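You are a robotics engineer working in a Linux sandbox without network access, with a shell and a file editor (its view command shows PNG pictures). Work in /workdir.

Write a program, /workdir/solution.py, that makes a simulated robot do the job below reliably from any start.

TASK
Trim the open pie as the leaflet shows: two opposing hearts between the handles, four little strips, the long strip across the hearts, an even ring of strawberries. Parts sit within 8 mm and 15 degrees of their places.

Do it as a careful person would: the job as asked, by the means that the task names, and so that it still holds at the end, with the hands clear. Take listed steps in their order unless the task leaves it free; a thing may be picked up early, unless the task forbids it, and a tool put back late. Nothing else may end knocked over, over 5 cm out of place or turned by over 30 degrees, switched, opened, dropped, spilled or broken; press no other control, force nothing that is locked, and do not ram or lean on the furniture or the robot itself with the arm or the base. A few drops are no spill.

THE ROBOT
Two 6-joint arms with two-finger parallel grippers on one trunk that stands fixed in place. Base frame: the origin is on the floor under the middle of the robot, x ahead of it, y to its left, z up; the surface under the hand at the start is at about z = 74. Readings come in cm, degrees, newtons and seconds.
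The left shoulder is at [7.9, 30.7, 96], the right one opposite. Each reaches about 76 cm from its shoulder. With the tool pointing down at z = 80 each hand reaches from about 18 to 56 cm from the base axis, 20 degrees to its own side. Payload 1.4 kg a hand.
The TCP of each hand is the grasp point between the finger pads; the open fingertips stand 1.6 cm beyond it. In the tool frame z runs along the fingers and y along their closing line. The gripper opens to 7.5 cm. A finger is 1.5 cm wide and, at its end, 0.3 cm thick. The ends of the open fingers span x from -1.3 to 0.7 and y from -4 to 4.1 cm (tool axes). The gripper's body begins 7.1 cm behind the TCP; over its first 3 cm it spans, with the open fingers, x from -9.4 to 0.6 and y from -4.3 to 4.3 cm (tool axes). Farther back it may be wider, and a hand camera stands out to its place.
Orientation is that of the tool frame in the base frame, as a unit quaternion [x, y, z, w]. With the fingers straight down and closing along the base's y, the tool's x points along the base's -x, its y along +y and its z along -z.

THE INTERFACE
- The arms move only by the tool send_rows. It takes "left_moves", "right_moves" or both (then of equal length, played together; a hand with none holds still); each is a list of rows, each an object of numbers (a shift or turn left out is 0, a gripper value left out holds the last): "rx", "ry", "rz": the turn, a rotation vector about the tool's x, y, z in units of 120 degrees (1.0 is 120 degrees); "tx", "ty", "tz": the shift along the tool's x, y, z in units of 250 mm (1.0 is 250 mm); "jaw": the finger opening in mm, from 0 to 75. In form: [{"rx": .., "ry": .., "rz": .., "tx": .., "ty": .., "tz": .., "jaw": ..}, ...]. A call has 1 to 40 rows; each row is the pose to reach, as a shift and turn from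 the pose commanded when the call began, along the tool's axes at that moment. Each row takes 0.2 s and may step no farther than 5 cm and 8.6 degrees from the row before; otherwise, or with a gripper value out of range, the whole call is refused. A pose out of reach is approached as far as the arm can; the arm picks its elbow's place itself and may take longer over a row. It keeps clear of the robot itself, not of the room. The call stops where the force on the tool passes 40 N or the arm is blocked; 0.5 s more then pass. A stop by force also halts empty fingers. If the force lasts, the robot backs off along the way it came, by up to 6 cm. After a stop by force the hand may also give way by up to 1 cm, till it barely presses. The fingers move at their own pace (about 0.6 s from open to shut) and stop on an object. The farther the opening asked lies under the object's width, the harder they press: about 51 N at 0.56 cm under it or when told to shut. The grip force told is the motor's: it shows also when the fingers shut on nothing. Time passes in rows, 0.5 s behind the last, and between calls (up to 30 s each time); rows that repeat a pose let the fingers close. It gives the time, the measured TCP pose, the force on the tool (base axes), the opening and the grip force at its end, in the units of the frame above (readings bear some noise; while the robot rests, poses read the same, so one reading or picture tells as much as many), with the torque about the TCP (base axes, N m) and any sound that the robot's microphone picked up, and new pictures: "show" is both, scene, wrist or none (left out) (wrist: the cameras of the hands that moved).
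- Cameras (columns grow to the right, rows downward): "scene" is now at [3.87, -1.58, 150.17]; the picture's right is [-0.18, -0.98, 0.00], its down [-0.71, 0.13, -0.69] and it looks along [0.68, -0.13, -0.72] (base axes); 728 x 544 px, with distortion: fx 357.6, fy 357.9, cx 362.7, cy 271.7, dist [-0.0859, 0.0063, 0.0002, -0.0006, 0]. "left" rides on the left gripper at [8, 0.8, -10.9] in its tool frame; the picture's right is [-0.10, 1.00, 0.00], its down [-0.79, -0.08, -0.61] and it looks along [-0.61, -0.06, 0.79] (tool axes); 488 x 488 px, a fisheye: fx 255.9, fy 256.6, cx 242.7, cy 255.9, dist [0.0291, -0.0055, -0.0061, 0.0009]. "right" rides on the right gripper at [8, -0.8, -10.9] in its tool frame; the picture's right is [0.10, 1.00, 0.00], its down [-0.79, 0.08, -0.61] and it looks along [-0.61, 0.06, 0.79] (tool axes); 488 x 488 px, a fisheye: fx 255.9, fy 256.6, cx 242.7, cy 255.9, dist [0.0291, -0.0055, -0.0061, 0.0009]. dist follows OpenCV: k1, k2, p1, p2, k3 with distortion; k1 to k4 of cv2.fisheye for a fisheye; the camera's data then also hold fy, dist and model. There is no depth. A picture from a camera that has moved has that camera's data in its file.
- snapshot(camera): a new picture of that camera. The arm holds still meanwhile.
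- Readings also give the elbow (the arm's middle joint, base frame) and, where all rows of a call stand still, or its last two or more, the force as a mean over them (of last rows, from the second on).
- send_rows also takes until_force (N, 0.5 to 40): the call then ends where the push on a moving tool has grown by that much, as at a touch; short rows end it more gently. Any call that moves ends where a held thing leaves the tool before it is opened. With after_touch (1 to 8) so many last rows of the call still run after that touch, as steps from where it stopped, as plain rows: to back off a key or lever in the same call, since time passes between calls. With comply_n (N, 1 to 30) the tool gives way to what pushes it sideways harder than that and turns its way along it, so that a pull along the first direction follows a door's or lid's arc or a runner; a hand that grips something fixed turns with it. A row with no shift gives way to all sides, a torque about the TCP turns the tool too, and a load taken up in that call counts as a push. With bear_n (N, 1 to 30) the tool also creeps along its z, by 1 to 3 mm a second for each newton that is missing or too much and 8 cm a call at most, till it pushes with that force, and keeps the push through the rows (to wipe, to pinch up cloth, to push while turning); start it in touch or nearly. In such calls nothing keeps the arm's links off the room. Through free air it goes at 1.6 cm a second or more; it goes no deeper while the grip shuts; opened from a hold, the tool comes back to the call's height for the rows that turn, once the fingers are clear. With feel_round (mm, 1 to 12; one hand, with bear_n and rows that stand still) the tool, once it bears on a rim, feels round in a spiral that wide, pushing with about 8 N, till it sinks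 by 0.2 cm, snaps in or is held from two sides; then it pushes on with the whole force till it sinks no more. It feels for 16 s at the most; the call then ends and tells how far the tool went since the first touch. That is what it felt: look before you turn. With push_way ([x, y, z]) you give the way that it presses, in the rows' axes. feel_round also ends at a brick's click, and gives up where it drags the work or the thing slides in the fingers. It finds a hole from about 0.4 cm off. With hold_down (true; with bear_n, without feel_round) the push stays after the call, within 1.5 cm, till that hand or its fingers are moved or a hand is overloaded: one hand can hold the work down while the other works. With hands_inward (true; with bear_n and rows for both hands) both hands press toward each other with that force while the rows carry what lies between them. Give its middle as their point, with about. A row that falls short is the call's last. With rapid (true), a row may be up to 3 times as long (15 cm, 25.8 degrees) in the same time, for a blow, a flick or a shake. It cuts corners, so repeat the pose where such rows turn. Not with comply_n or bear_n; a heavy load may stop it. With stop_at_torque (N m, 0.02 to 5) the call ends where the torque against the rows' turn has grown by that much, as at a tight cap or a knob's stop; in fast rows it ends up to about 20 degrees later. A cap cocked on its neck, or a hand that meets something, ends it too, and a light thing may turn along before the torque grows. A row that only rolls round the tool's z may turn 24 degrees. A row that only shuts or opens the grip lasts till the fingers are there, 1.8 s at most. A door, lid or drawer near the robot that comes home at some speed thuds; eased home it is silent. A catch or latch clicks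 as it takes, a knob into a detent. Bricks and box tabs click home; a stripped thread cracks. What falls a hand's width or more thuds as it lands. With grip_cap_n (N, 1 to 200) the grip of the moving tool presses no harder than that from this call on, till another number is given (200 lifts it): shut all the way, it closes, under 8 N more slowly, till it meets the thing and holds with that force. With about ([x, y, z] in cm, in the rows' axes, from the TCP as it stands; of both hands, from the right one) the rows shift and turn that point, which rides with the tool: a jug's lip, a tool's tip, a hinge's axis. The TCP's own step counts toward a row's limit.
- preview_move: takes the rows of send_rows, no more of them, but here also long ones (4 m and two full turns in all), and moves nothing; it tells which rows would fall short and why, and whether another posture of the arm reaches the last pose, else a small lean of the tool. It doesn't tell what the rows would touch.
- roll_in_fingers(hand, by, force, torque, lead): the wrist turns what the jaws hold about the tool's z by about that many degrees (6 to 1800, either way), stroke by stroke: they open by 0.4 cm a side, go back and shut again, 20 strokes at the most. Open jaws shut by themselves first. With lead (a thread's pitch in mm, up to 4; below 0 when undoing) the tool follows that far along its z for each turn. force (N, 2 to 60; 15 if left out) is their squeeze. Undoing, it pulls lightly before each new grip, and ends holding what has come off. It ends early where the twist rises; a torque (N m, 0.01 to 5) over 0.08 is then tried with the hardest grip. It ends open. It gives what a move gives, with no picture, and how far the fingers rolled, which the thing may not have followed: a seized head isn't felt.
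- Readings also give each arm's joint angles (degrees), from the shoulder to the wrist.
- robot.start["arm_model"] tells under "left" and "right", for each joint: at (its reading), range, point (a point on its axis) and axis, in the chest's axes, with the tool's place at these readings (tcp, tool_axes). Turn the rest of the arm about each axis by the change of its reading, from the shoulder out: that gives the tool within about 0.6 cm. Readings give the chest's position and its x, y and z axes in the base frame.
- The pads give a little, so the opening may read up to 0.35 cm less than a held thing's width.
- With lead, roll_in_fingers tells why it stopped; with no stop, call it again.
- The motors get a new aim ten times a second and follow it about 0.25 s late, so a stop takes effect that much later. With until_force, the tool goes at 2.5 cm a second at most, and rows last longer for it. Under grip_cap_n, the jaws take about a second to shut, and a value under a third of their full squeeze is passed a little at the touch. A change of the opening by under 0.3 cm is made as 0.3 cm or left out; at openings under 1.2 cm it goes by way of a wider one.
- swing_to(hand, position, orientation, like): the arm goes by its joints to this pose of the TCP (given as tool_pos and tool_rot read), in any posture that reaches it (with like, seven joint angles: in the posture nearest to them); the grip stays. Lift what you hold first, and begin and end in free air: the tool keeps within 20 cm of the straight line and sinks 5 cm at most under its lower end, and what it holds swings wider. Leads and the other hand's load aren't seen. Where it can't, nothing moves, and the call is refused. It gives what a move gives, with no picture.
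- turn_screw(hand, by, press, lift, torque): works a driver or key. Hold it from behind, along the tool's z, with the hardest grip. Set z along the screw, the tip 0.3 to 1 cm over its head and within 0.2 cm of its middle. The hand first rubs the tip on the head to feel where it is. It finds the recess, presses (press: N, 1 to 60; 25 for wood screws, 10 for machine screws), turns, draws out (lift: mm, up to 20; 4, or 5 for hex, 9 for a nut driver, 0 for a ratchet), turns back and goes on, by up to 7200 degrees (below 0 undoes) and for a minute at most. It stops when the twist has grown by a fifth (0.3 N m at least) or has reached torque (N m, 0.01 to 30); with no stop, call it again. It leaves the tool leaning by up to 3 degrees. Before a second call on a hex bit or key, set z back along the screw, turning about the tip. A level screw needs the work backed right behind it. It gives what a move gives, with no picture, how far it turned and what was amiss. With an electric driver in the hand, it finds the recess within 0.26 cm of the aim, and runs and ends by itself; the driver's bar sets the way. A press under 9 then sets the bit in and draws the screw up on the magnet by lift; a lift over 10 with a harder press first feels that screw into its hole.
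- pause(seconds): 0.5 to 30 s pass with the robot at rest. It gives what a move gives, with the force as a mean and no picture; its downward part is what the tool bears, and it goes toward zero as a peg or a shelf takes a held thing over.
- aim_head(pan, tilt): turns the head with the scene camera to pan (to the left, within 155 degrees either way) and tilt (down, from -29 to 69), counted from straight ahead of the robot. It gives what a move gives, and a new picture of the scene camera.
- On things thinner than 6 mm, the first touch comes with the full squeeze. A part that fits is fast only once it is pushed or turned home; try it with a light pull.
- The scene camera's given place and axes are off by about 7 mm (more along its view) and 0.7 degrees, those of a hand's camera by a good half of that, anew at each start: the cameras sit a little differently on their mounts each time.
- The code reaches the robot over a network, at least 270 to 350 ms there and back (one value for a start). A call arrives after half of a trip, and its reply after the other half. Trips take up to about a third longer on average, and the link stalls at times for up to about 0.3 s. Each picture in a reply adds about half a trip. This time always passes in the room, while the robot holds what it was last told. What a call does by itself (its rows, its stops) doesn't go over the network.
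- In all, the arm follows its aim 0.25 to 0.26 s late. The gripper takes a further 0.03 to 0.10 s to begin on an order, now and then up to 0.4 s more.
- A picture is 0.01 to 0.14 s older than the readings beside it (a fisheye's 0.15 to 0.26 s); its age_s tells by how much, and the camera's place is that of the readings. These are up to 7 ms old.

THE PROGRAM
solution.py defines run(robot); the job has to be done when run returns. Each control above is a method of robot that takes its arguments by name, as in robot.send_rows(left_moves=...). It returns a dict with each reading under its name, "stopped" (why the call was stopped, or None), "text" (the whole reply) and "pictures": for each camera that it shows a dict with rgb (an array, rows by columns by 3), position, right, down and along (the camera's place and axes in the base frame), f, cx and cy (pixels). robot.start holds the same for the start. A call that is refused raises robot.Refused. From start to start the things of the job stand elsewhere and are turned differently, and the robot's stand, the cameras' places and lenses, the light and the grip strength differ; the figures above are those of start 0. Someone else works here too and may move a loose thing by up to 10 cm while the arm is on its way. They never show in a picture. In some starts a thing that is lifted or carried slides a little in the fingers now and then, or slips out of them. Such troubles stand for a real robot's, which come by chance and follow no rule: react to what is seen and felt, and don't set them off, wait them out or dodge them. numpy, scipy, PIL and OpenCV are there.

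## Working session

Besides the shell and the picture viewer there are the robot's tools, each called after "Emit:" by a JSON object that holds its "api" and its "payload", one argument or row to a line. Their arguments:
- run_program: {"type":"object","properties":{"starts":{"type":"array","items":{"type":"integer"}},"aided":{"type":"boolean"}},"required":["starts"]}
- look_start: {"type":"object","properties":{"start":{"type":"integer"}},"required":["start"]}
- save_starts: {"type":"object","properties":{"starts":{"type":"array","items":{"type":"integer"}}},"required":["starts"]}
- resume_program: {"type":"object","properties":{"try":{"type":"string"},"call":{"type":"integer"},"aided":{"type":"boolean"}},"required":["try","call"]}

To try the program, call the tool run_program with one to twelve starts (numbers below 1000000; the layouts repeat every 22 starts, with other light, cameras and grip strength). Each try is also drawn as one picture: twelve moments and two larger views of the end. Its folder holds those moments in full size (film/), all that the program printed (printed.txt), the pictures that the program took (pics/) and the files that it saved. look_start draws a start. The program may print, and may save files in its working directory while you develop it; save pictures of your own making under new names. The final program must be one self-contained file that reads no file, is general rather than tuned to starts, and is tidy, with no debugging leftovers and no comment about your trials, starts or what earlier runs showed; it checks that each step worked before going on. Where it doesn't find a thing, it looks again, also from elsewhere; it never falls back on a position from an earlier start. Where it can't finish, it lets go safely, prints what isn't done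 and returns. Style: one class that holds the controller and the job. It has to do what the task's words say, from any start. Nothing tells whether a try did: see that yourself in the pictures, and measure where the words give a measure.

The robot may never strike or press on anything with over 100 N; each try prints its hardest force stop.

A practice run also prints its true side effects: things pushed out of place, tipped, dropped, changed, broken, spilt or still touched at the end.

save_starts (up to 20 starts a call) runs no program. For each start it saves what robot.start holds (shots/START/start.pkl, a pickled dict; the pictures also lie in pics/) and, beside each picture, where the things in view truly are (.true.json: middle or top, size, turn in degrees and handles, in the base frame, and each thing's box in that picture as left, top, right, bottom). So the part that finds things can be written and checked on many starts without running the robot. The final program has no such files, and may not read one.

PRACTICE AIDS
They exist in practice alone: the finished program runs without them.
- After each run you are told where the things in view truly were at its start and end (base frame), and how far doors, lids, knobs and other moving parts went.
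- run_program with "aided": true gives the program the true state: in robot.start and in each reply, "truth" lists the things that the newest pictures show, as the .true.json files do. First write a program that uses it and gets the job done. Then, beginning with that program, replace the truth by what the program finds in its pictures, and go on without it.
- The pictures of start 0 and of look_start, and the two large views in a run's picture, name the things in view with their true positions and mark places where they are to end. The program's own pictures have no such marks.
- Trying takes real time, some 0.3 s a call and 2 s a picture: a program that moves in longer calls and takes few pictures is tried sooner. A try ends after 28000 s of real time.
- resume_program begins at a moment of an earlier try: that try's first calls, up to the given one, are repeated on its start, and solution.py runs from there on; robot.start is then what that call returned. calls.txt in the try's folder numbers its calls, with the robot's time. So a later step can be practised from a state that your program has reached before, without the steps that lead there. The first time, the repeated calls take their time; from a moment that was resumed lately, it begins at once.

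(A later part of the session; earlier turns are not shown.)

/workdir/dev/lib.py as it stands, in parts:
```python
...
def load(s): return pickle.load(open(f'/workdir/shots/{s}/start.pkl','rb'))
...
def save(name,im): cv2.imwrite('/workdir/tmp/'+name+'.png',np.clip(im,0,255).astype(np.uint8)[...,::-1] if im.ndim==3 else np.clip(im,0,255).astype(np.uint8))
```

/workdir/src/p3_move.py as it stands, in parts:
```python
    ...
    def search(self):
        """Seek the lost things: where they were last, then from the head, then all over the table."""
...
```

```bash
cd /workdir; cat dev/xgrip.py; cat dev/gf.py | head -60; cat dev/cl.py; ls runs | tail -60 | tr '\n' ' '
```

```text
class Dev(Dev):
    def G(self, hand, rows, cap):
        t = self.reading['t']
        self.call('send_rows', **{hand + '_moves': [{'jaw': 10.0 * j} for j in rows]}, show='none', grip_cap_n=cap)
        self.note_arrival(hand, self.arms[hand].command, np.zeros(6))
        return '%d/%d%s' % (self.jaw(hand) * 100 + .5, self.grip_force(hand) * 10 + .5, '!' * bool(self.reading['stopped']))

    def fetch_pie(self):
        seed = int(abs(self.robot.start['left_tool_pos'][0]) * 100)
        berries = sorted([p for p in self.resting() if p.kind == 'berry' and not self.is_lying(p)], key=lambda p: length(self.position(p) - arm_base('right')))[:3]
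        K = lambda k: [p for p in self.resting() if p.kind == k]
        for i, thing in enumerate(K('long strip') + K('little strip')[:2] + berries):
            holds = [h for h in holds_for(thing.kind, False) if h.width in (1.4, 1.1, 2.7)]
            starts, maps = alike(thing.kind, self.pose(thing)), self.heights([thing])
            hand = self.nearer_hand(self.position(thing))
            costs = self.hold_costs(hand, holds, starts, maps)
            k, s = np.unravel_index(np.argmin(costs), costs.shape)
            if not np.isfinite(costs[k, s]):
                continue
            hold, start = holds[k], starts[s]
            target = lambda: max(alike(thing.kind, self.pose(thing)), key=lambda pose: np.sum(pose[:3, :3] * start[:3, :3])) @ hold.tool
            try:
                self.make_way_for(hand)
                self.travel(hand, self.joints_for(hand, raised(target(), HOVER)), jaw=hold.jaw, look=True)
                self.come_down(hand, target, 2.5 if thing.kind == "berry" else 1.5)
                w = hold.width
                out = []
                R = lambda: '%d/%d' % (self.jaw(hand) * 100 + .5, self.grip_force(hand) * 10 + .5)
                freeze = (seed + i) % 2
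                for rep in range(12):
                    gap = (1.33, 0.72, 1.02)[rep % 3]
                    self.G(hand, [w + gap], 200)
                    o = '%d>' % ((self.jaw(hand) - w) * 100 + .5) + self.G(hand, [0.0, 0.0], 2)
                    if self.grip_force(hand) > 1.9:
                        before = self.jaw(hand)
                        if freeze:
                            p = self.G(hand, [self.jaw(hand)], 200)
                            o += ('f' + p) * int(abs(self.jaw(hand) - before) > 0.045 or '!' in p)
                        if rep < 3:
                            here = self.tool_pose(hand)
                            try:
                                self.reach(hand, raised(here, 2.5))
                            except Trouble:
                                o += 'SLIP'
                            self.settle(hand, here)
                        else:
                            self.call('send_rows', **{hand + '_moves': [{}] * 3}, show='none')
                        o += ('~' + R()) * int(abs(self.jaw(hand) - before) > 0.045 or self.grip_force(hand) < 1.5)
                    out.append(o)
                self.G(hand, [w + 1.33], 200)
                self.say('GRIP', w, 'f%d' % freeze, *out)
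                self.rise(hand, look=True)
            except Trouble as e:
                print('Trouble', e)
                self.recover(hand)
        raise Trouble('stop')


def run(robot):
    import contextlib
    with open('log.txt', 'w') as f, contextlib.redirect_stdout(f):
        Dev(robot).run()
import pickle,sys,glob
for tag in sys.argv[1:]:
    C=pickle.load(open(sorted(glob.glob('/workdir/runs/*'+tag))[-1]+'/calls.pkl','rb'))
    for h in ('left','right'):
        seq=[]
        for c in C+[None]:
            if c and c['r'][h+'_grip_force']>0.4 and c['r'][h+'_gripper_width']>0.15: seq.append((c['n'],c['r'][h+'_gripper_width'],c['r'][h+'_grip_force']))
            elif seq: print(tag,h[0],seq[0][0],' '.join('%.2f/%.1f'%s[1:] for s in seq[:8])); seq=[]
from off import *
tag,a,b=sys.argv[1],int(sys.argv[2]),int(sys.argv[3]); h=sys.argv[4] if len(sys.argv)>4 else 'right'
C=pickle.load(open(rundir(tag)+'/calls.pkl','rb')); c=object.__new__(PieTrimmer)
std={l.split(':')[0] for l in C[3]['r']['text'].splitlines()}|{'left_mean force','right_mean force','stops so far'}
for i in range(a-1,min(b,len(C)-1)):
    c.reading=r=C[i]['r']; q=c.joints(h)
    extra=[l for l in r['text'].splitlines() if l.split(':')[0] not in std and 'joints allow' not in l and 'picture' not in l]
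    print(C[i]['n'],C[i]['control'][:4],r['t'],'q',q.round(1),'cmd-q',(C[i+1]['cmd'][h]-q).round(1),'F',np.round(r[h+'_ft_force']),r[h+'_gripper_width'],r[h+'_grip_force'],' '.join(extra)[:230])
023_start3 023_start4 023_start5 023_start6 023_start7 023_start8 023_start9 024_start0 024_start1 024_start2 024_start3 024_start4 024_start5 025_start0 025_start10 025_start11 025_start12 025_start16 025_start31 025_start38 025_start4 025_start5 025_start6 025_start7 025_start9 026_start0 026_start1 026_start10 026_start11 026_start13 026_start14 026_start2 026_start3 026_start4 026_start6 026_start7 026_start9 027_start0 027_start10 027_start11 027_start6 027_start7 027_start9 028_start0 028_start10 028_start16 028_start5 028_start7 029_start0 029_start1 029_start10 029_start11 029_start2 029_start3 029_start4 029_start5 029_start6 029_start7 029_start8 029_start9 
```

```bash
cd /workdir; ls runs/029_start0 | grep -v '^s[0-9]' ; cat runs/029_start0/printed.txt | tail -3 | cut -c1-300; head -5 runs/029_start0/calls.txt | cut -c1-300; ls runs | cut -d_ -f1 | uniq -c | tr '\n' ' '; grep -l GRIP runs/*/log.txt | tr '\n' ' '
```

```text
calls.pkl
calls.txt
end.pkl
film
film.png
log.txt
pics
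printed.txt
solution.py
world.pkl
Trouble: stopped in row 6 (right hand): the force on the tool passed its limit at 40 N (the readings are from 
The pie is trimmed.
real 1089 s, cpu 53 s
1 1.4 s swing_to
2 2.7 s swing_to
3 4.2 s aim_head
4 14.4 s send_rows
5 19.7 s send_rows
      1 002       1 004       1 005       1 006       1 007       1 008       1 009       1 010       3 011       1 012       1 013       2 014       2 015       4 016       4 017       6 018       8 019       8 020       8 021       8 022      12 023       6 024      12 025      12 026       6 027       5 028      12 029 runs/018_start0/log.txt runs/018_start1/log.txt runs/018_start2/log.txt runs/018_start3/log.txt runs/018_start4/log.txt runs/018_start6/log.txt runs/019_start0/log.txt runs/019_start1/log.txt runs/019_start2/log.txt runs/019_start3/log.txt runs/019_start4/log.txt runs/019_start6/log.txt runs/019_start7/log.txt runs/019_start9/log.txt runs/021_start0/log.txt runs/021_start1/log.txt runs/021_start2/log.txt runs/021_start3/log.txt runs/021_start4/log.txt runs/021_start6/log.txt runs/021_start7/log.txt runs/021_start9/log.txt runs/022_start0/log.txt runs/022_start1/log.txt runs/022_start2/log.txt runs/022_start3/log.txt runs/022_start4/log.txt runs/022_start6/log.txt runs/022_start7/log.txt runs/022_start9/log.txt 
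```

```bash
cd /workdir; grep -h GRIP runs/*/log.txt | cut -c10-260 | grep -E "GRIP 1\.[14]" | head -40
```

```text
 GRIP 1.1 c1>0.75 46,10 71/10! 82/0~65/1 218/7 238/6 238/11 238/8 207/6 71/13 71/0 78/1 139/14 173/15 214/2 194/14 224/13 235/11 71/10 194/9 224/14 207/12
 GRIP 1.4 c2>1.15 44,15 122/42 122/51! 122/37 126/37 133/21 133/26 139/16 129/28 129/30 122/49 122/55 139/14 129/27 129/19 173/11 122/46 133/19 136/18 119/47 126/39
 GRIP 1.4 c2>1.05 45,29 133/20 139/10 122/44 126/32 241/11 224/15 218/18 133/21 214/14 136/21 228/10 241/14 238/19 129/32 122/34 126/26 126/32 163/12 129/27 122/49
 GRIP 1.1 c2>0.87 57,10 101/18 94/8 91/0 77/52~91/1 84/1 88/2 94/0 73/28~88/1 94/2 91/1 70/39~84/6 91/0 80/6 88/0 94/0 73/32~84/9 88/0 91/0 70/41~80/11 70/51~88/1
 GRIP 1.4 c3>1.05 50,13 123/26 115/53 119/50 119/50 126/33 129/24 119/51 119/41 123/40 136/19~108/83 119/44 123/28 119/39 126/22 129/24 123/26 123/42 126/17 105/144 80/25~101/1
 GRIP 1.4 c2>1.15 45,25 126/24 123/36 136/13~112/1 101/2~115/1 115/1 91/0~108/1 101/1~108/0 101/1~112/1 112/0 123/0 101/1~112/0 101/1~112/2 112/1 123/0 101/1~112/0 101/0~112/0 112/1 123/0 112/1 101/0~112/0
 GRIP 1.1 c2>0.87 46,29 103/10 96/22 108/13~77/0 74/0 89/1 77/0 94/1 91/0 82/2 84/1 86/0 91/0 79/1 82/0 84/0 86/1 72/0 84/0 84/0 70/0~77/0
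 GRIP 1.4 c3>1.05 45,39 122/34 115/57 115/54 125/29 103/191 101/43 94/128~103/41 108/27 113/23~103/67 103/31 96/56~103/35 108/17 110/13 94/74~108/18 101/44 91/127~106/24 101/33 96/61~108/19 91/152~137/0 101/71!~108/16
 GRIP 1.4 c2>1.15 47,44 125/22 137/12SLIP~120/20 118/33 125/22 149/0!~120/18 115/19! 113/33 110/40 120/20 122/21 125/18 113/38 113/37 110/43 130/17 120/21 115/28 130/12 120/15 115/31
 GRIP 1.1 c2>0.87 47,20 106/18 78/117!~91/0 67/54~77/4 69/46~78/11 74/25~80/15 91/1 78/14 86/1 86/2 86/0 91/1 77/9 83/7 67/40~82/0 91/1 94/2 80/1 93/6 91/0 77/7
 GRIP 1.4 c3>1.05 50,35 118/49 134/20 122/43 117/51 128/30 138/18 122/41 122/36 130/16 114/106~102/16 106/14 86/82~107/12 109/5 86/64~107/10 98/21 109/1 109/1 88/60~109/1 109/2 109/0
 GRIP 1.4 c2>1.15 46,26 125/28 122/37 134/19 122/38 120/44 125/30 128/23 125/27 130/23 125/29 138/19 123/33 122/42 134/26 128/20 123/30 122/37 134/16 128/22 125/25
 GRIP 1.1 c2>0.87 55,11 101/17 94/37 94/42 79/71~86/43 82/59 94/0 91/0 72/53~84/6 86/7 91/1 96/1 72/39~86/1 74/38~89/8 94/0 94/1 72/49~82/19 84/7 94/1 91/0 72/54~84/9
 GRIP 1.4 c2>1.15 54,20 127/15 132/23 120/45 120/42 125/26 110/1! 110/0 101/0~120/1 120/1 101/2~110/0 110/1 110/0 110/1 120/1 101/1~110/1 101/1~110/0 110/1 120/1 101/0~113/1 101/0~113/1
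 GRIP 1.1 c2>0.87 54,20 94/59 96/48 109/20 81/121~88/51 88/43 70/149!~83/32 70/128~86/21 81/46 75/72~94/0 86/1 94/1 94/1 73/38~88/0 78/18 94/1 94/0 86/0 94/1 86/0 68/76~91/0
 GRIP 1.4 c3>1.05 52,40 122/51 135/19SLIP~107/0 117/58 125/30 127/20 112/59! 120/27 117/36 120/27 114/31! 135/0!~112/42 117/24 114/35 107/70 109/66 112/47! 104/82~112/40 127/26!~112/45 120/24 114/37
 GRIP 1.4 c2>1.15 50,31 130/30 133/19 122/49 122/53 125/35 130/25 122/59 122/58 127/29 133/23 135/17 122/49 130/23 133/19 135/12 125/39 130/25 133/18 135/18 125/39
 GRIP 1.1 c3>0.8 51,15 90/60 75/133!~90/15 81/68 70/148~86/22 75/111~86/0 75/23 88/1 73/41 70/38 84/2 86/0 77/26 66/70~77/17 77/17 86/0 66/71~77/15 66/69~77/15 79/19 86/0 66/82~77/16
 GRIP 1.4 c2>1.05 49,34 123/40 132/12SLIP~108/0 108/5 81/5~103/10 84/1~101/0 103/1 103/0 106/1 95/0 99/2 110/2 112/0 86/0~106/0 108/0 108/0 108/1 110/1 99/0 106/1 108/1
 GRIP 1.4 c1>1.05 49,30 125/28 134/9 134/13 121/44 125/36 136/11 136/11 123/42 128/27 125/32 139/6 121/42 121/46 132/17 130/13 141/7~108/0 167/13 189/12 260/7 172/4
 GRIP 1.1 c2>0.87 57,8 90/63 93/52 78/237!~93/0 78/47~93/1 74/64~90/3 68/127~93/0 90/7 74/66~84/19 90/11 84/17 68/104~81/36 74/75~87/15 71/94~84/15 78/39 71/80~87/12 71/95~84/28 90/10 84/22 68/121~87/6 71/88~81/32
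 GRIP 1.4 c3>1.05 53,22 127/38 102/0! 102/1 112/1 93/26~102/0 102/1 90/33~108/4 112/4 90/43~108/10 99/11 108/2 108/0 87/46~108/1 96/21 108/1 84/57~105/1 93/28~102/1 102/0 112/0 112/1
 GRIP 1.4 c2>1.15 53,26 127/34 136/19 140/12 127/35 124/37 140/14 121/60 121/54 127/31 130/24 121/49 121/47 127/37 130/21 121/61 121/54 127/34 130/15 121/58 121/57
 GRIP 1.1 f0 142>92/58 74>37/267~51/57 101>37/206 128>41/169 70>41/164 101>44/60 135>31/509~44/61 74>44/59 104>44/60 135>48/50 77>31/510~44/54 104>44/59
 GRIP 1.4 f1 135>126/37 74>133/20 101>129/29 135>133/19 71>126/28 108>133/23 132>133/17 71>126/31 108>133/23 132>129/32 67>126/34 105>129/25
 GRIP 1.4 f0 129>126/37 74>129/22 98>126/32 135>133/21 71>133/26 101>129/24 135>133/16 74>133/23 101>129/32 129>129/27 67>126/26 105>133/12
 GRIP 1.1 f1 138>91/52 68>91/52 100>32/271f38/481 138>32/213f38/81~38/80 68>42/61 107>35/84f42/63~42/63 132>28/510f42/61~42/56 72>42/54f49/23~49/26 96>32/204f38/75~38/81 132>42/63 75>32/227f38/77~38/81 100>32/184f42/76~42/72
 GRIP 1.4 f0 140>126/24 77>123/38 102>126/27 136>129/26 70>126/26 105>129/17 129>119/50 70>123/27 105>129/19 136>126/32 73>123/39 102>126/24
 GRIP 1.4 f1 136>123/41 73>123/41 102>126/28 136>123/36 73>126/23 108>129/18 129>126/23 77>129/21 102>126/25 136>129/21 70>119/50 98>123/28
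 GRIP 1.1 f1 140>91/54 70>91/46 101>94/46 132>96/40 75>96/30 106>98/25 128>38/222f43/63~43/73 72>31/67f43/60~43/69 101>43/66f48/21 135>43/59f29/518~48/36 77>43/58 104>43/61f48/27~48/23
 GRIP 1.4 f0 138>122/26 74>127/19 107>130/23 129>120/39 69>125/26 102>127/17 136>132/17 71>125/27 105>130/13 129>125/28 74>130/25 100>125/27
 GRIP 1.4 f1 134>130/26 71>125/24 105>130/25 129>125/25 74>130/23 100>125/18 136>132/17 74>127/19 98>125/29 136>130/21 69>125/26 105>132/20
 GRIP 1.1 f1 140>90/59 69>91/53 101>38/305f30/572~30/568 130>43/64f48/21~30/534 76>43/67 108>45/56 133>30/572f40/114~40/110 69>35/194f43/70~43/72 101>30/571f40/112~40/110 128>35/190f43/68~43/74 72>43/69~48/25 96>34/248f42/84~42/86
 GRIP 1.4 f0 142>126/29 76>130/25 100>126/38 137>131/10 71>128/23 97>126/18 135>131/17 71>130/30 98>126/28 137>136/16 76>131/18 102>130/20
 GRIP 1.4 f1 129>125/27 73>126/16 106>130/10 129>125/32 74>130/16 100>126/21 137>133/18 73>128/22 98>125/23 134>130/20 70>125/29 103>122/39
 GRIP 1.1 f1 140>91/49 70>91/48 101>91/45 130>91/51 70>91/51 101>91/47 130>91/45 70>91/46 101>91/49 132>91/45 72>96/29 106>98/23
 GRIP 1.4 f0 138>125/21 74>127/16 98>125/26 134>127/23 69>122/28 102>127/20 136>132/22 71>125/29 105>127/20 129>125/28 74>127/22 98>122/29
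 GRIP 1.4 f1 134>120/37 71>125/24 105>130/19 129>125/28 74>127/19 107>130/12 129>125/26 76>127/13 98>122/26 134>127/20 76>122/23 102>127/23
 GRIP 1.1 f1 140>60/63~62/0 72>42/61f47/34~47/32 98>44/64f49/5~49/35 129>36/210f44/65~44/67 75>44/66f49/1~31/501 98>34/226f44/72~44/80 134>42/66f47/35~47/32 67>42/57f47/19~47/49 106>42/63f49/13~47/34 137>34/223f42/77~42/79 72>42/56f47/31~47/34 98>34/2
 GRIP 1.4 f0 141>135/20~135/13 73>122/50 102>122/48 133>127/30 76>130/21 99>127/32 138>130/19 71>127/25 107>130/24 130>125/27 76>130/24 99>125/32
```

```bash
cd /workdir; cat > dev/g1.py <<'E'
import glob,re,sys
for run in sys.argv[1:]:
    rows={}
    for f in sorted(glob.glob('/workdir/runs/%s_start*/log.txt'%run)):
        w=None
        for l in open(f):
            m=re.search(r'PICK (\S+).* w ([\d.]+)',l)
            if m: w=m.group(2); nm=m.group(1)
            elif ' grip ' in l and w and not nm.startswith('berry'):
                rows.setdefault(w,[]).append(f.split('start')[1].split('/')[0]+':'+' '.join(l.split('grip ')[1].split()[1:]))
    for w,v in sorted(rows.items()):
        print(run,w,len(v)); print('   ',' | '.join(v)[:3000])
E
python dev/g1.py 023 | cut -c1-2600; grep -m3 -E "PICK|grip" runs/023_start0/log.txt; grep -n "def pinch" -A22 tmp/src_023/p3_move.py | head -50
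```

```text
023 1.1 10
    0:238>139/1 139>99/18 0.99 2.1 | 1:238>136/0 136>98/23 0.98 2.7 | 11:234>144/1 144>105/10 1.05 1.2 | 11:238>136/1 136>97/32 0.97 3.3 | 2:240>139/1 139>72/99 103>192/0 192>132/1 132>91/20 0.91 2.1 | 3:235>146/1 146>107/11 107>197/1 197>126/0 126>86/19 88>198/1 198>118/0 118>78/14 0.78 1.4 | 4:238>139/0 139>101/22 1.01 1.5 | 7:238>139/1 139>99/21 0.99 2.4 | 8:243>143/0 143>107/18 1.07 1.7 | 9:239>140/1 140>102/25 1.02 1.6
023 1.4 40
    0:269>119/44 119>119/55 | 0:272>129/28 129>129/22 | 0:269>126/24 126>126/30 | 0:269>126/30 126>126/28 | 1:266>119/48 119>119/46 | 1:269>126/22 126>126/23 | 1:266>123/39 123>123/34 | 1:273>126/16 126>287/1 287>115/52 115>115/49 | 10:266>125/27 125>125/31 | 10:269>125/21 125>125/25 | 10:264>122/40 122>122/42 | 11:269>125/35 125>125/34 | 11:269>121/55 121>121/58 | 11:269>125/37 125>125/33 | 2:266>108/86 72>96/172 | 2:269>118/47 118>118/43 | 2:269>122/30 122>122/26 | 2:274>120/39 120>120/35 | 3:274>120/43 120>120/39 | 3:274>128/17 128>288/0 288>118/54 118>118/54 | 3:269>125/28 125>125/21 | 4:266>118/43 118>118/47 | 4:266>122/38 122>122/35 | 4:269>120/45 120>120/44 | 4:274>120/39 120>120/38 | 4:269>118/50 118>118/43 | 5:269>122/22 122>122/27 | 5:272>122/39 122>122/36 | 5:269>126/21 126>126/22 | 5:265>119/35 119>119/33 | 7:266>119/48 119>119/47 | 7:268>119/52 119>119/45 | 7:268>119/45 119>119/47 | 8:265>122/36 122>122/36 | 8:270>127/23 127>127/23 | 8:267>117/55 117>117/52 | 8:267>123/33 123>123/34 | 9:273>127/20 127>127/26 | 9:270>118/49 118>118/48 | 9:270>118/47 118>118/54
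023 3.6 7
    0:486>333/20 333>333/24 | 10:490>312/42 312>312/43 | 10:485>305/52 305>305/57 | 11:484>339/22 339>339/16 | 3:490>302/53 302>302/56 | 7:488>308/44 308>308/50 | 9:487>310/55 310>310/53
023 4.23 31
    0:551>408/22 408>398/31 | 0:551>388/36 388>388/29 | 0:547>388/39 388>388/33 | 0:547>408/27 408>408/13 | 1:549>388/35 388>388/25 | 1:549>367/52 367>367/57 | 10:550>389/32 389>389/27 | 10:550>389/32 389>389/34 | 10:550>379/5 379>566/1 566>389/35 389>386/33 | 10:547>372/63 370>370/55 | 11:554>394/32 394>394/32 | 11:554>367/119 367>367/118 | 11:554>347/87 335>339/30 | 2:550>374/44 374>374/42 | 2:554>377/35 377>377/38 | 3:550>406/19 406>566/1 566>389/31 389>387/25 | 3:547>378/75 373>373/48 | 3:550>376/46 376>374/48 | 4:550>396/16 396>566/5 566>386/33 386>384/31 | 4:554>403/21 403>406/7 | 5:551>374/54 374>371/45 | 5:551>388/28 388>388/27 | 5:551>388/26 388>388/22 | 7:550>396/25 396>396/29 | 7:554>378/53 378>376/44 | 7:550>372/52 372>372/52 | 8:550>387/35 387>387/31 | 8:547>403/19 403>566/1 566>386/37 386>385/30 | 9:555>403/20 403>394/29 | 9:555>375/60 375>375/58 | 9:552>391/37 391>391/34
 18  75.4 PICK berry7 right cost 0.3 at [ 36.5 -20.6  75.7]  to [ 38.  -40.5  75.7] tilt 2/2 w 2.79 jaw 3.5 q [16. 35. 99. 47. -0.  2.]
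 28  99.2      grip True 411>265/17 265>425/0 425>265/12 265>428/1 428>248/101 248>241/80
 65 192.3 PICK berry9 right cost 0.2 at [ 38.06 -32.8   75.67]  to [ 45.  -40.5  75.7] tilt 2/2 w 2.79 jaw 3.5 q [-7. 36. 97. 47.  1.  9.]
80:    def pinch(self, hand, width, gap):
81-        """Take hold of a soft thing without denting it, then fix the opening so that the grip can't tighten.
82-
83-        The fingers shut in steps of 0.3 cm, so the opening that they start from decides how hard they end.
84-        """
85-        for less in (0.0, 0.14, 0.07):
86-            if less:
87-                self.set_jaw(hand, width + gap + 0.3 - less)
88-            self.set_jaw(hand, 0.0, cap=3.2 if width > 3 else 2.0)
89-            if self.grip_force(hand) > 5.5:
90-                self.call("pause", seconds=0.5)
91-            if self.jaw(hand) < 0.5 * width:
92-                break
93-            if self.grip_force(hand) > 1.9:
94-                self.set_jaw(hand, self.jaw(hand), rows=1)
95-                return True
96-        return False
97-
98:    def pinch_thin(self, hand, width):
99-        """The force cap would crush a thin thing, so the fingers make one short step from just beside it."""
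100-        for less in (0.0, 0.1, 0.2):
101-            if less:
102-                self.set_jaw(hand, width + NARROW_GAP + 0.2)
103-            self.set_jaw(hand, width + 0.31 - less)
104-            self.set_jaw(hand, self.jaw(hand) - 0.41, rows=1)
105-            self.call("pause", seconds=0.7)
106-            if self.grip_force(hand) > 1.1:
107-                return True
108-        return False
109-
110-    def line(self, hand, pose):
111-        """The joints' path for a straight move to a pose."""
112-        start, parts = self.tool_pose(hand), np.linspace(0, 1, 9)[1:, None]
113-        path = self.joints_for(hand, start @ rigid(parts * unrigid(inverse(start) @ pose)))
114-        swivel = path[-1, 0] - self.joints(hand)[0]
115-        path[:, 0] += parts[:, 0] * BACKLASH * (np.sign(swivel) - self.arms[hand].lean) * (abs(swivel) > 0.08)
116-        return np.clip(path, JOINT_LOW - 2, JOINT_HIGH + 2)
117-
118-    def reach(self, hand, pose, **options):
119-        self.send({hand: self.line(hand, pose)}, pace=0.5, **options)
120-
```

```bash
cd /workdir; python dev/g1.py 029 | cut -c1-3000
```

```text
029 1.10 29
    0:241>139/2 139>102/0 102>194/0 194>133/1 133>88/20 0.88 2.0 | 1:242>140/0 140>101/0 101>199/1 199>140/0 140>101/1 101>199/0 199>129/1 129>84/26 0.84 2.8 | 1:234>147/1 147>91/0 91>203/1 203>133/0 133>84/1 84>193/0 193>133/1 133>84/2 0.84 0.0 | 1:234>144/2 144>91/0 91>199/0 199>129/0 129>80/0 80>199/0 199>129/1 129>84/0 0.84 0.1 | 1:242>144/1 144>101/1 101>203/0 203>133/4 133>88/1 88>196/1 196>126/1 126>94/1 0.94 0.5 | 1:245>144/2 144>91/5 91>199/1 199>140/0 140>101/0 101>199/0 199>129/0 129>80/1 0.8 0.2 | 1:242>140/0 140>101/1 101>199/1 199>129/1 129>84/2 84>203/1 203>133/2 133>84/1 0.84 0.1 | 10:242>144/1 144>103/0 103>194/0 194>134/0 134>91/12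 0.91 1.9 | 11:242>140/0 140>101/14 1.01 1.6 | 2:238>146/1 146>98/30 0.98 2.5 | 4:242>144/1 144>72/105 101>202/8 202>132/3 132>86/16 0.86 1.2 | 4:242>144/0 144>103/10 103>194/5 194>134/5 134>94/15 0.94 1.5 | 5:241>139/0 139>92/1 92>201/1 201>133/1 133>99/0 99>201/1 201>129/1 129>78/1 0.78 0.0 | 5:238>143/18 143>105/20 1.05 1.9 | 5:241>143/0 143>102/3 102>201/1 201>133/1 133>88/35 0.85 1.6 | 5:241>143/0 143>109/25 1.05 1.7 | 5:241>143/0 143>102/0 102>194/1 194>133/0 133>88/1 88>197/0 197>126/1 126>92/1 0.92 0.2 | 5:241>143/1 143>105/5 105>194/1 194>133/0 133>88/5 88>197/1 197>129/7 129>78/3 0.78 1.0 | 5:238>146/0 146>95/1 95>194/1 194>133/0 133>88/1 88>197/0 197>129/0 129>78/19 0.78 1.9 | 5:235>146/1 146>92/1 92>201/1 201>133/0 133>85/1 85>194/1 194>122/0 122>88/5 0.88 0.7 | 5:241>139/1 139>99/5 99>201/2 201>139/4 139>99/3 99>201/0 201>129/6 129>82/8 0.82 0.1 | 5:241>139/1 139>102/0 102>201/2 201>133/1 133>85/33 0.85 2.7 | 5:241>143/0 143>102/1 102>201/0 201>133/1 133>82/1 82>194/1 194>133/1 133>85/1 0.85 0.0 | 5:235>146/0 146>92/0 92>201/1 201>133/0 133>85/1 85>194/0 194>122/1 122>88/0 0.88 0.0 | 5:238>139/0 139>99/0 99>197/1 197>139/0 139>99/5 99>197/0 197>126/0 126>95/10 0.95 0.9 | 6:242>140/0 140>104/1 104>203/1 203>133/1 133>88/27 0.88 2.5 | 7:242>143/0 143>97/15 0.97 1.4 | 8:237>147/0 147>99/25 0.99 2.9 | 9:236>146/2 146>99/26 0.99 2.4
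029 1.40 21
    0:265>167/1 167>126/2 126>224/2 224>167/1 167>116/0 116>224/0 224>156/1 156>105/1 1.05 0.1 | 0:265>167/1 167>116/58 1.16 6.1 | 1:273>171/1 171>126/17 1.26 2.0 | 1:269>171/1 171>115/55 1.15 5.2 | 1:266>165/1 165>129/18 1.29 1.8 | 1:269>171/1 171>126/20 1.26 2.6 | 11:265>168/1 168>125/0 125>222/1 222>164/1 164>113/1 113>222/0 222>152/1 152>113/0 1.13 0.0 | 11:273>176/1 176>129/21 1.29 2.6 | 11:269>172/5 172>121/3 121>230/1 230>164/3 164>125/1 125>222/8 222>152/7 152>113/1 1.13 0.0 | 11:265>176/0 176>125/1 125>226/3 226>168/1 168>117/4 117>226/6 226>156/3 156>105/0 1.05 0.5 | 11:265>168/0 168>129/1 129>226/1 226>168/1 168>117/0 117>226/0 226>156/0 156>105/0 1.05 0.0 | 11:265>168/1 168>129/1 129>226/2 226>168/0 168>117/1 117>226/0 226>156/0 156>105/1 1.05 0.1 | 11:265>168/0 168>129/1 129>226/1 226>156/0 156>117/2 117>226/0 226>156/1 156>105/0 1.05 0.2 | 3:266>166/0 166>126/0 126>227/1 227>157/0 157>117/0 117>227/0 227>157/2 157>107/1 1.07 0.1 | 3:266>165/0 165>125/1 125>226/1 226>165/0 165>115/0 115>226/1 226>155/1 155>115/0 1.15 0.1 | 3:266>166/2 166>126/0 126>226/1 226>166/2 166>115/5 115>226/0 226>157/2 157>115/0 1.15 0.3 | 6:265>166/0 166>130/19 1.3 1.8 | 7:271>172/1 172>125/28 1.25 2.1 | 7:266>165/2 165>130/15 1.3 1.9 | 9:273>171/0 171>127/29 1.27 2.3 | 9:267>167/1 167>115/63 1.15 6.6
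029 3.60 73
    0:490>377/2 377>333/17 3.33 1.8 | 0:493>371/0 371>320/36 3.2 3.2 | 0:486>377/1 377>330/25 3.3 2.5 | 1:487>378/0 378>333/20 3.33 2.2 | 1:487>378/0 378>333/23 3.33 2.4 | 1:430>371/1 371>329/1 329>451/1 451>371/1 371>322/6 3.22 1.0 | 1:423>374/1 374>318/33 3.18 3.0 | 1:487>378/1 378>333/23 3.33 1.6 | 1:490>371/0 371>333/20 3.33 2.0 | 1:493>374/1 374>318/21 3.18 3.0 | 1:430>378/1 378>329/3 329>448/1 448>367/1 367>304/19 3.04 2.5 | 10:497>377/6 377>331/22 3.31 1.8 | 10:490>372/2 372>322/29 3.22 2.8 | 10:432>372/1 372>312/35 3.12 4.0 | 10:492>372/0 372>324/28 3.22 3.2 | 11:488>378/1 378>331/22 3.31 2.7 | 11:491>374/3 374>320/37 3.2 3.7 | 11:488>378/0 378>331/29 3.31 2.4 | 2:492>372/0 372>319/25 3.19 3.0 | 2:490>370/1 370>326/1 3.29 0.9 | 2:487>379/0 379>317/29 3.17 3.1 | 2:487>379/2 379>317/25 3.17 2.9 | 3:498>378/0 378>310/44 326>446/0 446>366/1 366>326/0 326>446/0 446>355/1 355>318/4 3.18 0.9 | 3:488>379/6 379>328/0 328>448/1 448>368/0 368>328/0 328>446/0 446>357/0 357>318/1 3.18 0.1 | 3:490>379/1 379>326/0 328>448/0 448>368/1 368>306/21 3.06 1.6 | 3:486>378/11 378>328/1 328>448/1 448>368/5 368>328/1 328>448/0 448>358/6 358>318/0 3.18 0.0 | 3:490>379/9 379>331/4 330>450/1 450>370/4 370>322/3 320>450/0 450>362/6 362>322/8 3.22 0.2 | 3:491>371/4 371>333/3 333>451/1 451>363/8 363>325/17 325>445/0 445>365/2 365>315/1 3.15 0.4 | 3:485>376/9 376>326/2 326>446/1 446>366/0 366>326/0 326>446/2 446>357/0 357>317/2 3.17 0.1 | 3:494>374/0 374>326/6 326>446/0 446>366/4 366>328/4 3.28 1.3 | 3:498>378/0 378>330/21 3.3 1.9 | 3:490>370/1 370>330/0 330>450/1 450>370/0 370>322/3 320>450/0 450>360/1 360>320/5 3.2 0.1 | 3:490>370/1 370>330/0 330>450/0 450>370/1 370>320/2 320>450/0 450>360/0 360>320/0 3.2 0.1 | 3:490>370/0 370>330/1 330>450/1 450>370/1 370>318/1 318>450/1 450>358/1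 358>320/11 3.2 0.8 | 3:490>371/11 371>333/2 333>451/2 451>362/1 362>322/1 322>451/0 451>362/0 362>312/0 3.12 0.1 | 3:493>371/0 371>333/1 333>451/1 451>371/0 371>322/0 322>451/0 451>362/0 362>312/1 3.12 0.0 | 3:491>371/0 371>331/1 331>450/1 450>370/2 370>320/4 320>450/1 450>358/1 358>318/0 3.18 0.0 | 3:490>379/0 379>330/1 330>450/1 450>370/1 370>318/1 318>450/0 450>358/0 358>318/1 3.18 0.1 | 3:490>381/6 381>331/1 331>451/1 451>373/6 373>323/5 323>442/0 442>365/11 365>314/1 3.14 0.0 | 3:483>374/2 374>334/1 334>445/0 445>365/0 365>326/3 326>446/0 446>355/1 355>317/0 3.17 0.0 | 3:486>378/6 378>326/1 326>446/1 446>366/0 366>328/5 328>448/1 448>358/1 358>318/1 3.18 0.2 | 3:490>379/0 379>331/12 331>450/0 450>371/7 371>323/8 323>443/1 443>363/2 363>314/1 3.14 0.6 | 3:494>374/0 374>334/0 334>445/0 445>365/0 365>323/1 323>445/0 445>365/0 365>314/1 3.14 0.0 | 3:494>374/1 374>334/4 334>445/0 445>365/3 365>323/1 323>445/0 445>365/2 365>315/2 3.15 0.1 | 3:483>374/1 374>334/0 334>445/2 445>365/0 365>325/0 325>445/0 445>365/1 365>315/1 3.15 0.1 | 3:485>376/15 376>326/1 326>446/2 446>366/7 366>326/4 326>446/0 446>355/3 355>318/12 3.18 0.5 | 3:488>378/1 378>328/0 326>446/0 446>368/2 368>328/0 328>448/0 448>3
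029 4.23 46
    0:554>435/10 435>374/50 3.98 1.1 | 0:547>439/1 439>394/17 3.94 1.9 | 0:554>435/9 435>394/10 3.94 0.9 | 0:551>442/3 442>388/35 3.88 3.8 | 0:558>439/0 439>384/21 3.84 2.2 | 0:554>435/8 435>394/89 3.94 1.3 | 0:493>435/1 435>388/25 3.88 2.1 | 1:556>438/1 438>395/8 395>508/0 508>427/1 427>388/16 3.88 1.3 | 1:556>438/0 438>381/30 3.81 4.2 | 1:549>438/1 438>395/23 3.95 2.9 | 1:553>434/0 434>388/24 3.88 3.0 | 1:556>438/4 438>392/25 3.92 3.6 | 1:549>441/3 441>395/25 3.95 2.6 | 1:546>438/0 438>392/1 392>514/1 514>434/1 434>385/12 3.85 1.3 | 1:556>434/2 434>388/80 3.92 1.1 | 1:553>434/5 434>385/27 3.88 3.0 | 10:557>437/0 437>406/12 3.84 3.5 | 10:552>434/10 434>391/9 3.96 1.1 | 10:554>437/11 437>377/23 3.77 2.3 | 11:554>437/5 437>382/42 3.82 4.4 | 11:550>441/2 441>398/28 3.98 3.0 | 11:554>433/6 433>394/2 3.98 1.8 | 11:546>437/0 437>390/28 3.9 2.3 | 11:550>441/2 441>398/29 3.98 2.9 | 2:552>434/5 434>372/41 3.89 2.8 | 2:547>437/0 437>391/23 3.91 2.4 | 3:550>440/0 440>400/21 3.98 1.0 | 3:547>437/0 437>400/17 3.86 2.8 | 3:550>440/5 440>398/13 3.94 2.0 | 4:550>439/1 439>394/25 3.94 2.2 | 4:557>437/1 437>382/32 3.82 3.2 | 5:551>439/1 439>394/23 3.94 2.0 | 5:554>435/7 435>388/23 3.88 2.7 | 6:551>442/0 442>395/26 3.98 2.9 | 6:556>437/1 437>395/35 3.95 3.1 | 7:550>440/0 440>396/27 3.96 3.1 | 7:552>433/1 433>381/35 3.81 3.3 | 7:554>436/3 436>383/32 3.83 3.6 | 8:550>439/1 439>394/28 3.94 2.4 | 8:554>436/12 436>381/35 3.81 3.4 | 9:549>437/0 437>394/32 3.94 3.3 | 9:552>443/4 443>397/27 3.97 3.3 | 9:549>437/1 437>394/8 3.94 1.2 | 9:555>434/1 434>378/28 3.78 2.9 | 9:555>434/2 434>381/42 3.81 4.4 | 9:546>437/0 437>391/34 3.91 3.4
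029 5.00 1
    4:634>514/1 514>456/18 4.56 2.1
```

```bash
cd /workdir; cat > dev/g2.py <<'E'
import pickle,glob,re,sys
import numpy as np
out={}
for d in sorted(glob.glob('/workdir/runs/029_start*')):
    C=pickle.load(open(d+'/calls.pkl','rb'))
    for i,c in enumerate(C):
        if c['control']=='pause' and i>2 and C[i-1]['control']=='send_rows':
            h=C[i-1]['hands'][0]; W=lambda k:C[k]['r'][h+'_gripper_width']; F=lambda k:C[k]['r'][h+'_grip_force']; T=lambda k:C[k]['r']['t']
            if abs(W(i-2)-3.74)<0.08 and W(i-3)>4.2 and C[i-3]['control']=='send_rows' and C[i-4]['control']!='pause':
                out.setdefault(d[-7:],[]).append('%.2f(%.1f)>%.2f/%.1f(%.1f)>%.2f/%.1f'%(W(i-2),T(i-2)-T(i-3),W(i-1),F(i-1),T(i-1)-T(i-2),W(i),F(i)))
                last=C[i-1]['r']['text']
for k,v in out.items(): print(k,' | '.join(v[:6]))
print(last)
E
python dev/g2.py; ls -t dev | head -60 | tr '\n' ' '; sed -n 1,40p dev/air.py | cut -c1-200
```

```text
_start0 3.77(1.4)>3.33/1.7(1.2)>3.33/1.8 | 3.71(1.5)>3.20/3.6(1.3)>3.20/3.2 | 3.77(1.4)>3.30/2.5(1.4)>3.30/2.5
_start1 3.78(1.4)>3.33/2.0(1.3)>3.33/2.2 | 3.78(1.6)>3.33/2.3(1.4)>3.33/2.4 | 3.71(1.3)>3.29/0.1(1.3)>3.29/0.4 | 3.74(1.4)>3.18/3.3(1.3)>3.18/3.0 | 3.78(1.4)>3.33/2.3(1.3)>3.33/1.6 | 3.71(1.4)>3.33/2.0(1.1)>3.33/2.0
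start10 3.77(1.4)>3.31/2.2(1.3)>3.31/1.8 | 3.72(1.5)>3.22/2.9(1.6)>3.22/2.8 | 3.72(1.5)>3.12/3.5(1.1)>3.12/4.0 | 3.72(1.5)>3.24/2.8(1.7)>3.22/3.2
start11 3.78(1.5)>3.31/2.2(1.0)>3.31/2.7 | 3.74(1.4)>3.20/3.7(1.7)>3.20/3.7 | 3.78(1.5)>3.31/2.9(1.2)>3.31/2.4
_start2 3.72(1.4)>3.19/2.5(1.2)>3.19/3.0 | 3.70(1.4)>3.26/0.1(2.0)>3.29/0.9 | 3.79(1.2)>3.17/2.9(1.3)>3.17/3.1 | 3.79(1.5)>3.17/2.5(1.1)>3.17/2.9
_start3 3.78(1.5)>3.10/4.4(1.2)>3.26/0.0 | 3.79(1.5)>3.28/0.0(1.8)>3.28/0.4 | 3.79(1.5)>3.26/0.0(1.4)>3.28/0.4 | 3.78(1.5)>3.28/0.1(1.3)>3.28/0.1 | 3.79(1.5)>3.31/0.4(1.2)>3.30/0.5 | 3.71(1.4)>3.33/0.3(1.3)>3.33/0.1
_start4 3.77(1.4)>3.31/1.6(1.3)>3.31/1.9 | 3.72(1.4)>3.26/2.2(1.4)>3.26/1.6 | 3.72(1.6)>3.34/1.6(1.0)>3.34/2.4 | 3.77(1.4)>3.31/2.1(1.3)>3.31/2.1 | 3.72(1.4)>3.19/2.5(1.5)>3.19/1.9 | 3.70(1.4)>3.34/2.3(1.3)>3.34/2.1
_start5 3.77(1.3)>3.30/1.4(1.8)>3.30/1.6 | 3.71(1.3)>3.33/1.7(1.1)>3.33/1.5 | 3.74(1.5)>3.20/3.2(1.6)>3.20/3.0 | 3.77(1.5)>3.30/1.7(1.8)>3.30/1.9
_start6 3.74(1.5)>3.25/3.1(1.9)>3.25/3.3 | 3.69(1.4)>3.33/2.1(1.1)>3.33/2.5 | 3.72(1.5)>3.20/4.0(1.8)>3.20/3.7
_start7 3.72(1.5)>3.19/2.6(1.3)>3.21/3.5 | 3.70(1.5)>3.32/1.6(1.6)>3.32/2.0
_start8 3.71(1.7)>3.28/0.0(1.8)>3.28/0.9 | 3.77(1.5)>3.30/2.4(1.2)>3.30/1.6 | 3.71(1.4)>3.34/2.0(1.2)>3.34/1.8 | 3.74(1.4)>3.17/3.5(1.8)>3.17/3.2
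_start9 3.75(1.4)>3.32/2.3(1.8)>3.32/1.9 | 3.72(1.4)>3.25/2.7(1.3)>3.25/3.4 | 3.72(1.4)>3.19/4.0(1.8)>3.19/4.8
t: 619.8
left_tool_pos: [52.35, 16.92, 76.77]
left_tool_rot: [0.682, 0.679, -0.191, 0.191]
left_ft_force: [0.0, -0.2, 0.5]
left_mean force: [4.03, -0.29, -0.31]
left_wrist_torque: [-0.03, -0.04, 0.0]
left_gripper_width: 3.19
left_grip_force: 4.0
left_joint angles: [10.0, 54.4, 0.0, 74.5, 45.1, 59.1, -78.6]
left_elbow: [29.09, 25.89, 111.4]
right_tool_pos: [17.07, -50.88, 99.2]
right_tool_rot: [0.517, 0.856, -0.012, 0.019]
right_ft_force: [0.8, 0.4, 0.4]
right_mean force: [1.29, -1.23, 0.3]
right_wrist_torque: [-0.02, -0.01, -0.01]
right_gripper_width: 4.28
right_grip_force: 0.1
right_joint angles: [-62.1, -0.6, 0.0, 102.1, 75.9, 90.0, 0.2]
right_elbow: [6.8, -31.49, 122.39]
left joints allow a turn about the tool's z of: [30.0, -200.0]
chest position: [0.01, -0.0, 96.0]
chest axes: [[1.0, 0.0, 0.0], [0.0, 1.0, 0.0], [0.0, 0.0, 1.0]]
head pan, tilt: [-10.1, 54.9]
stops so far: 1
stopped in row 1 (left hand): the held thing left the tool; the commanded pose is now the measured one
g2.py g1.py e8.py lg.sh devlog.py xrake.py xhold.py f2.py f1.py xfar.py m3.py e9.py m2.py e7.py off.py m1.py e6.py e5.py e4.py e3.py xbody.py e2.py d6.py far.py cl.py d5.py d4.py d3.py d2.py d1.py xgrip.py air.py build.py gf.py ed.py c2.py c1.py e1.py exp1.py fr.py plot.py show.py t4.py t3.py t2.py t1.py b4.py b3.py b2.py b1.py a10.py a9.py a8.py a7.py fit.py a6.py a5.py base.py a4.py a3.py import numpy as np,glob,sys
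A=np.vstack([np.load(f) for f in glob.glob('runs/%s_*/air.npy'%sys.argv[1])])
np.set_printoptions(precision=2,suppress=True,linewidth=200)
for m in np.unique(A[:,0]):
    B=A[A[:,0]==m]
    pre=B[:,2:4].ravel(); w=B[:,7:9].ravel(); w2=B[:,12:14].ravel(); dt=B[:,6]-B[:,1]; f=B[:,9:11].ravel()
    P=lambda x:np.percentile(x,[0,2,10,50,90,98,100])
    print(int(m),'pre',P(pre),'dt',P(dt)); print('   w',P(w),'w2',P(w2),'n<.82:',(w<.82).sum(),(w2<.82).sum(),'of',len(w), 'F',P(f)[-2:])
```

```bash
cd /workdir; ls runs/*/air.npy | cut -d/ -f2 | tr '\n' ' '; r=$(ls runs/*/air.npy | head -1 | cut -d/ -f2); tail -45 runs/$r/solution.py | cut -c1-200; python dev/air.py ${r%%_*}
```

```text
020_start0 020_start1 020_start2 020_start3 020_start4 020_start6 020_start7 020_start9 import pickle, numpy as np
def run(robot):
    out=[]; H=('left','right')
    def G(rows,cap,wig=0):
        rr=[{'jaw':10.0*j,'tx':wig*0.002*(i+1)/len(rows)} if wig else {'jaw':10.0*j} for i,j in enumerate(rows)]
        r=robot.send_rows(left_moves=rr,right_moves=rr,show='none',grip_cap_n=cap)
        return [r['t']]+[r[h+'_gripper_width'] for h in H]+[r[h+'_grip_force'] for h in H]
    M=[(1.31,[.95,.95],200,0),(2.5,[.95],200,0),(2.5,[.95],2,0),(1.31,[.95],2,0),(1.31,[.95],200,1),(2.5,[.95],200,1),(1.6,[.95],6,0),(2.19,[1.88,1.57,1.26,.95],200,1),(1.31,[.95],2,1),(1.31,[.95],200
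    w=1
    for rep in range(22):
        for m,(pre,rows,cap,wig) in enumerate(M):
            a=G([2.5],200)
            if pre!=2.5: a=G([pre,pre],200)
            w=-w if wig else w
            b=G(rows,cap,wig*w)
            r=robot.pause(seconds=0.5)
            c=[r['t']]+[r[h+'_gripper_width'] for h in H]+[r[h+'_grip_force'] for h in H]
            out.append([m]+a+b+c)
    np.save('air.npy',np.array(out))
0 pre [1.25 1.26 1.27 1.3  1.34 1.37 1.37] dt [1.2  1.2  1.2  1.3  1.4  1.75 1.8 ]
   w [0.84 0.87 0.91 0.99 1.02 1.02 1.04] w2 [0.84 0.87 0.91 0.99 1.02 1.02 1.04] n<.82: 0 0 of 352 F [0.2 0.3]
1 pre [2.44 2.45 2.46 2.51 2.53 2.55 2.55] dt [1.  1.2 1.2 1.3 1.4 1.5 1.7]
   w [0.84 0.86 0.9  1.01 1.02 1.02 1.04] w2 [0.84 0.86 0.9  1.01 1.02 1.02 1.04] n<.82: 0 0 of 352 F [0.2 0.3]
2 pre [2.44 2.45 2.47 2.51 2.52 2.54 2.55] dt [1.6  1.75 1.8  1.9  2.05 2.5  2.6 ]
   w [0.71 0.73 0.77 0.84 1.01 1.03 1.26] w2 [0.74 0.77 0.8  0.84 1.01 1.03 1.05] n<.82: 96 65 of 352 F [0.2 0.3]
3 pre [1.25 1.26 1.29 1.32 1.34 1.36 1.37] dt [1.  1.  1.1 1.6 1.6 1.7 1.8]
   w [0.77 0.77 0.8  0.85 0.99 1.03 1.05] w2 [0.77 0.77 0.8  0.85 0.99 1.03 1.05] n<.82: 57 57 of 352 F [0.2 0.3]
4 pre [1.25 1.26 1.27 1.32 1.36 1.37 1.37] dt [1.  1.  1.1 1.5 1.6 1.7 1.8]
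   w [0.84 0.85 0.86 0.94 1.01 1.02 1.04] w2 [0.84 0.85 0.86 0.94 1.01 1.02 1.04] n<.82: 0 0 of 352 F [0.2 0.3]
5 pre [2.44 2.44 2.45 2.5  2.53 2.55 2.55] dt [1.  1.2 1.2 1.3 1.3 1.4 1.6]
   w [0.85 0.86 0.91 0.99 1.02 1.02 1.04] w2 [0.85 0.86 0.91 0.99 1.02 1.02 1.04] n<.82: 0 0 of 352 F [0.2 0.2]
6 pre [1.54 1.55 1.56 1.61 1.63 1.65 1.66] dt [1.  1.1 1.2 1.3 1.5 1.9 2. ]
   w [0.66 0.72 0.78 0.84 1.02 1.05 1.31] w2 [0.77 0.78 0.8  0.85 1.02 1.04 1.06] n<.82: 88 60 of 352 F [0.2 0.2]
7 pre [2.13 2.13 2.14 2.2  2.24 2.24 2.24] dt [1.6  1.6  1.6  1.85 2.2  2.4  2.5 ]
   w [0.84 0.86 0.88 0.95 1.01 1.02 1.04] w2 [0.84 0.86 0.88 0.95 1.01 1.02 1.04] n<.82: 0 0 of 352 F [0.2 0.2]
8 pre [1.25 1.26 1.27 1.3  1.35 1.36 1.37] dt [1.  1.  1.1 1.6 1.7 1.8 1.9]
   w [0.67 0.77 0.78 0.84 0.97 1.01 1.25] w2 [0.77 0.77 0.78 0.85 0.96 1.01 1.04] n<.82: 98 88 of 352 F [0.2 2.3]
9 pre [1.25 1.26 1.27 1.32 1.35 1.36 1.37] dt [1.  1.  1.  1.5 1.6 1.7 1.8]
   w [0.84 0.86 0.88 0.98 1.02 1.02 1.04] w2 [0.84 0.86 0.88 0.98 1.02 1.02 1.04] n<.82: 0 0 of 352 F [0.2 0.2]
```

```bash
cd /workdir; cp solution.py tmp/sol_029.py; cat > solution.py <<'E'
import numpy as np
def run(robot):
    out=[]; H=('left','right')
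    def R(r): return [r['t']]+[r[h+'_gripper_width'] for h in H]+[r[h+'_grip_force'] for h in H]
    def G(rows,wig=0):
        rr=[{'jaw':10.0*j,'tx':wig*0.002*(i+1)/len(rows)} if wig else {'jaw':10.0*j} for i,j in enumerate(rows)]
        return R(robot.send_rows(left_moves=rr,right_moves=rr,show='none',grip_cap_n=200))
    M=[(3.74,[3.3],0),(3.74,[3.3,3.3],0),(3.74,[3.43],0),(3.74,[3.43,3.43],0),(3.74,[3.3],1),(3.74,[3.43],1),(3.74,[3.54],0),(3.74,[3.64],0),(3.74,[3.1],0),
       (4.9,[3.3],0),(4.9,[3.3],1),(4.3,[3.3],0),(4.3,list(np.linspace(4.2,3.3,10)),1),(3.92,[3.61,3.3],1),(3.74,[3.4],0),(3.74,[3.36],0)]
    w=1
    for rep in range(12):
        for m,(pre,rows,wig) in enumerate(M):
            a=G([4.9,4.9])
            if pre!=4.9: a=G([pre,pre])
            w=-w if wig else w
            b=G(rows,wig*w)
            out.append([m]+a+b+R(robot.pause(seconds=0.7)))
    np.save('air.npy',np.array(out))
E
cat > dev/air2.py <<'E'
import numpy as np,glob,sys
A=np.vstack([np.load(f) for f in glob.glob('runs/%s_*/air.npy'%sys.argv[1])])
np.set_printoptions(precision=2,suppress=True,linewidth=200)
for m in np.unique(A[:,0]):
    B=A[A[:,0]==m]
    pre=B[:,2:4].ravel(); w=B[:,7:9].ravel(); w2=B[:,12:14].ravel(); dt=B[:,6]-B[:,1]
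    P=lambda x:np.percentile(x,[0,2,10,30,50,70,90,98,100])
    print(int(m),'pre %.2f..%.2f'%(pre.min(),pre.max()),'dt',np.percentile(dt,[0,50,90,100]),'w',P(w),'w2',P(w2),'moved',(abs(w-w2)>.05).sum(),len(w))
E
```

```text
(no output)
```

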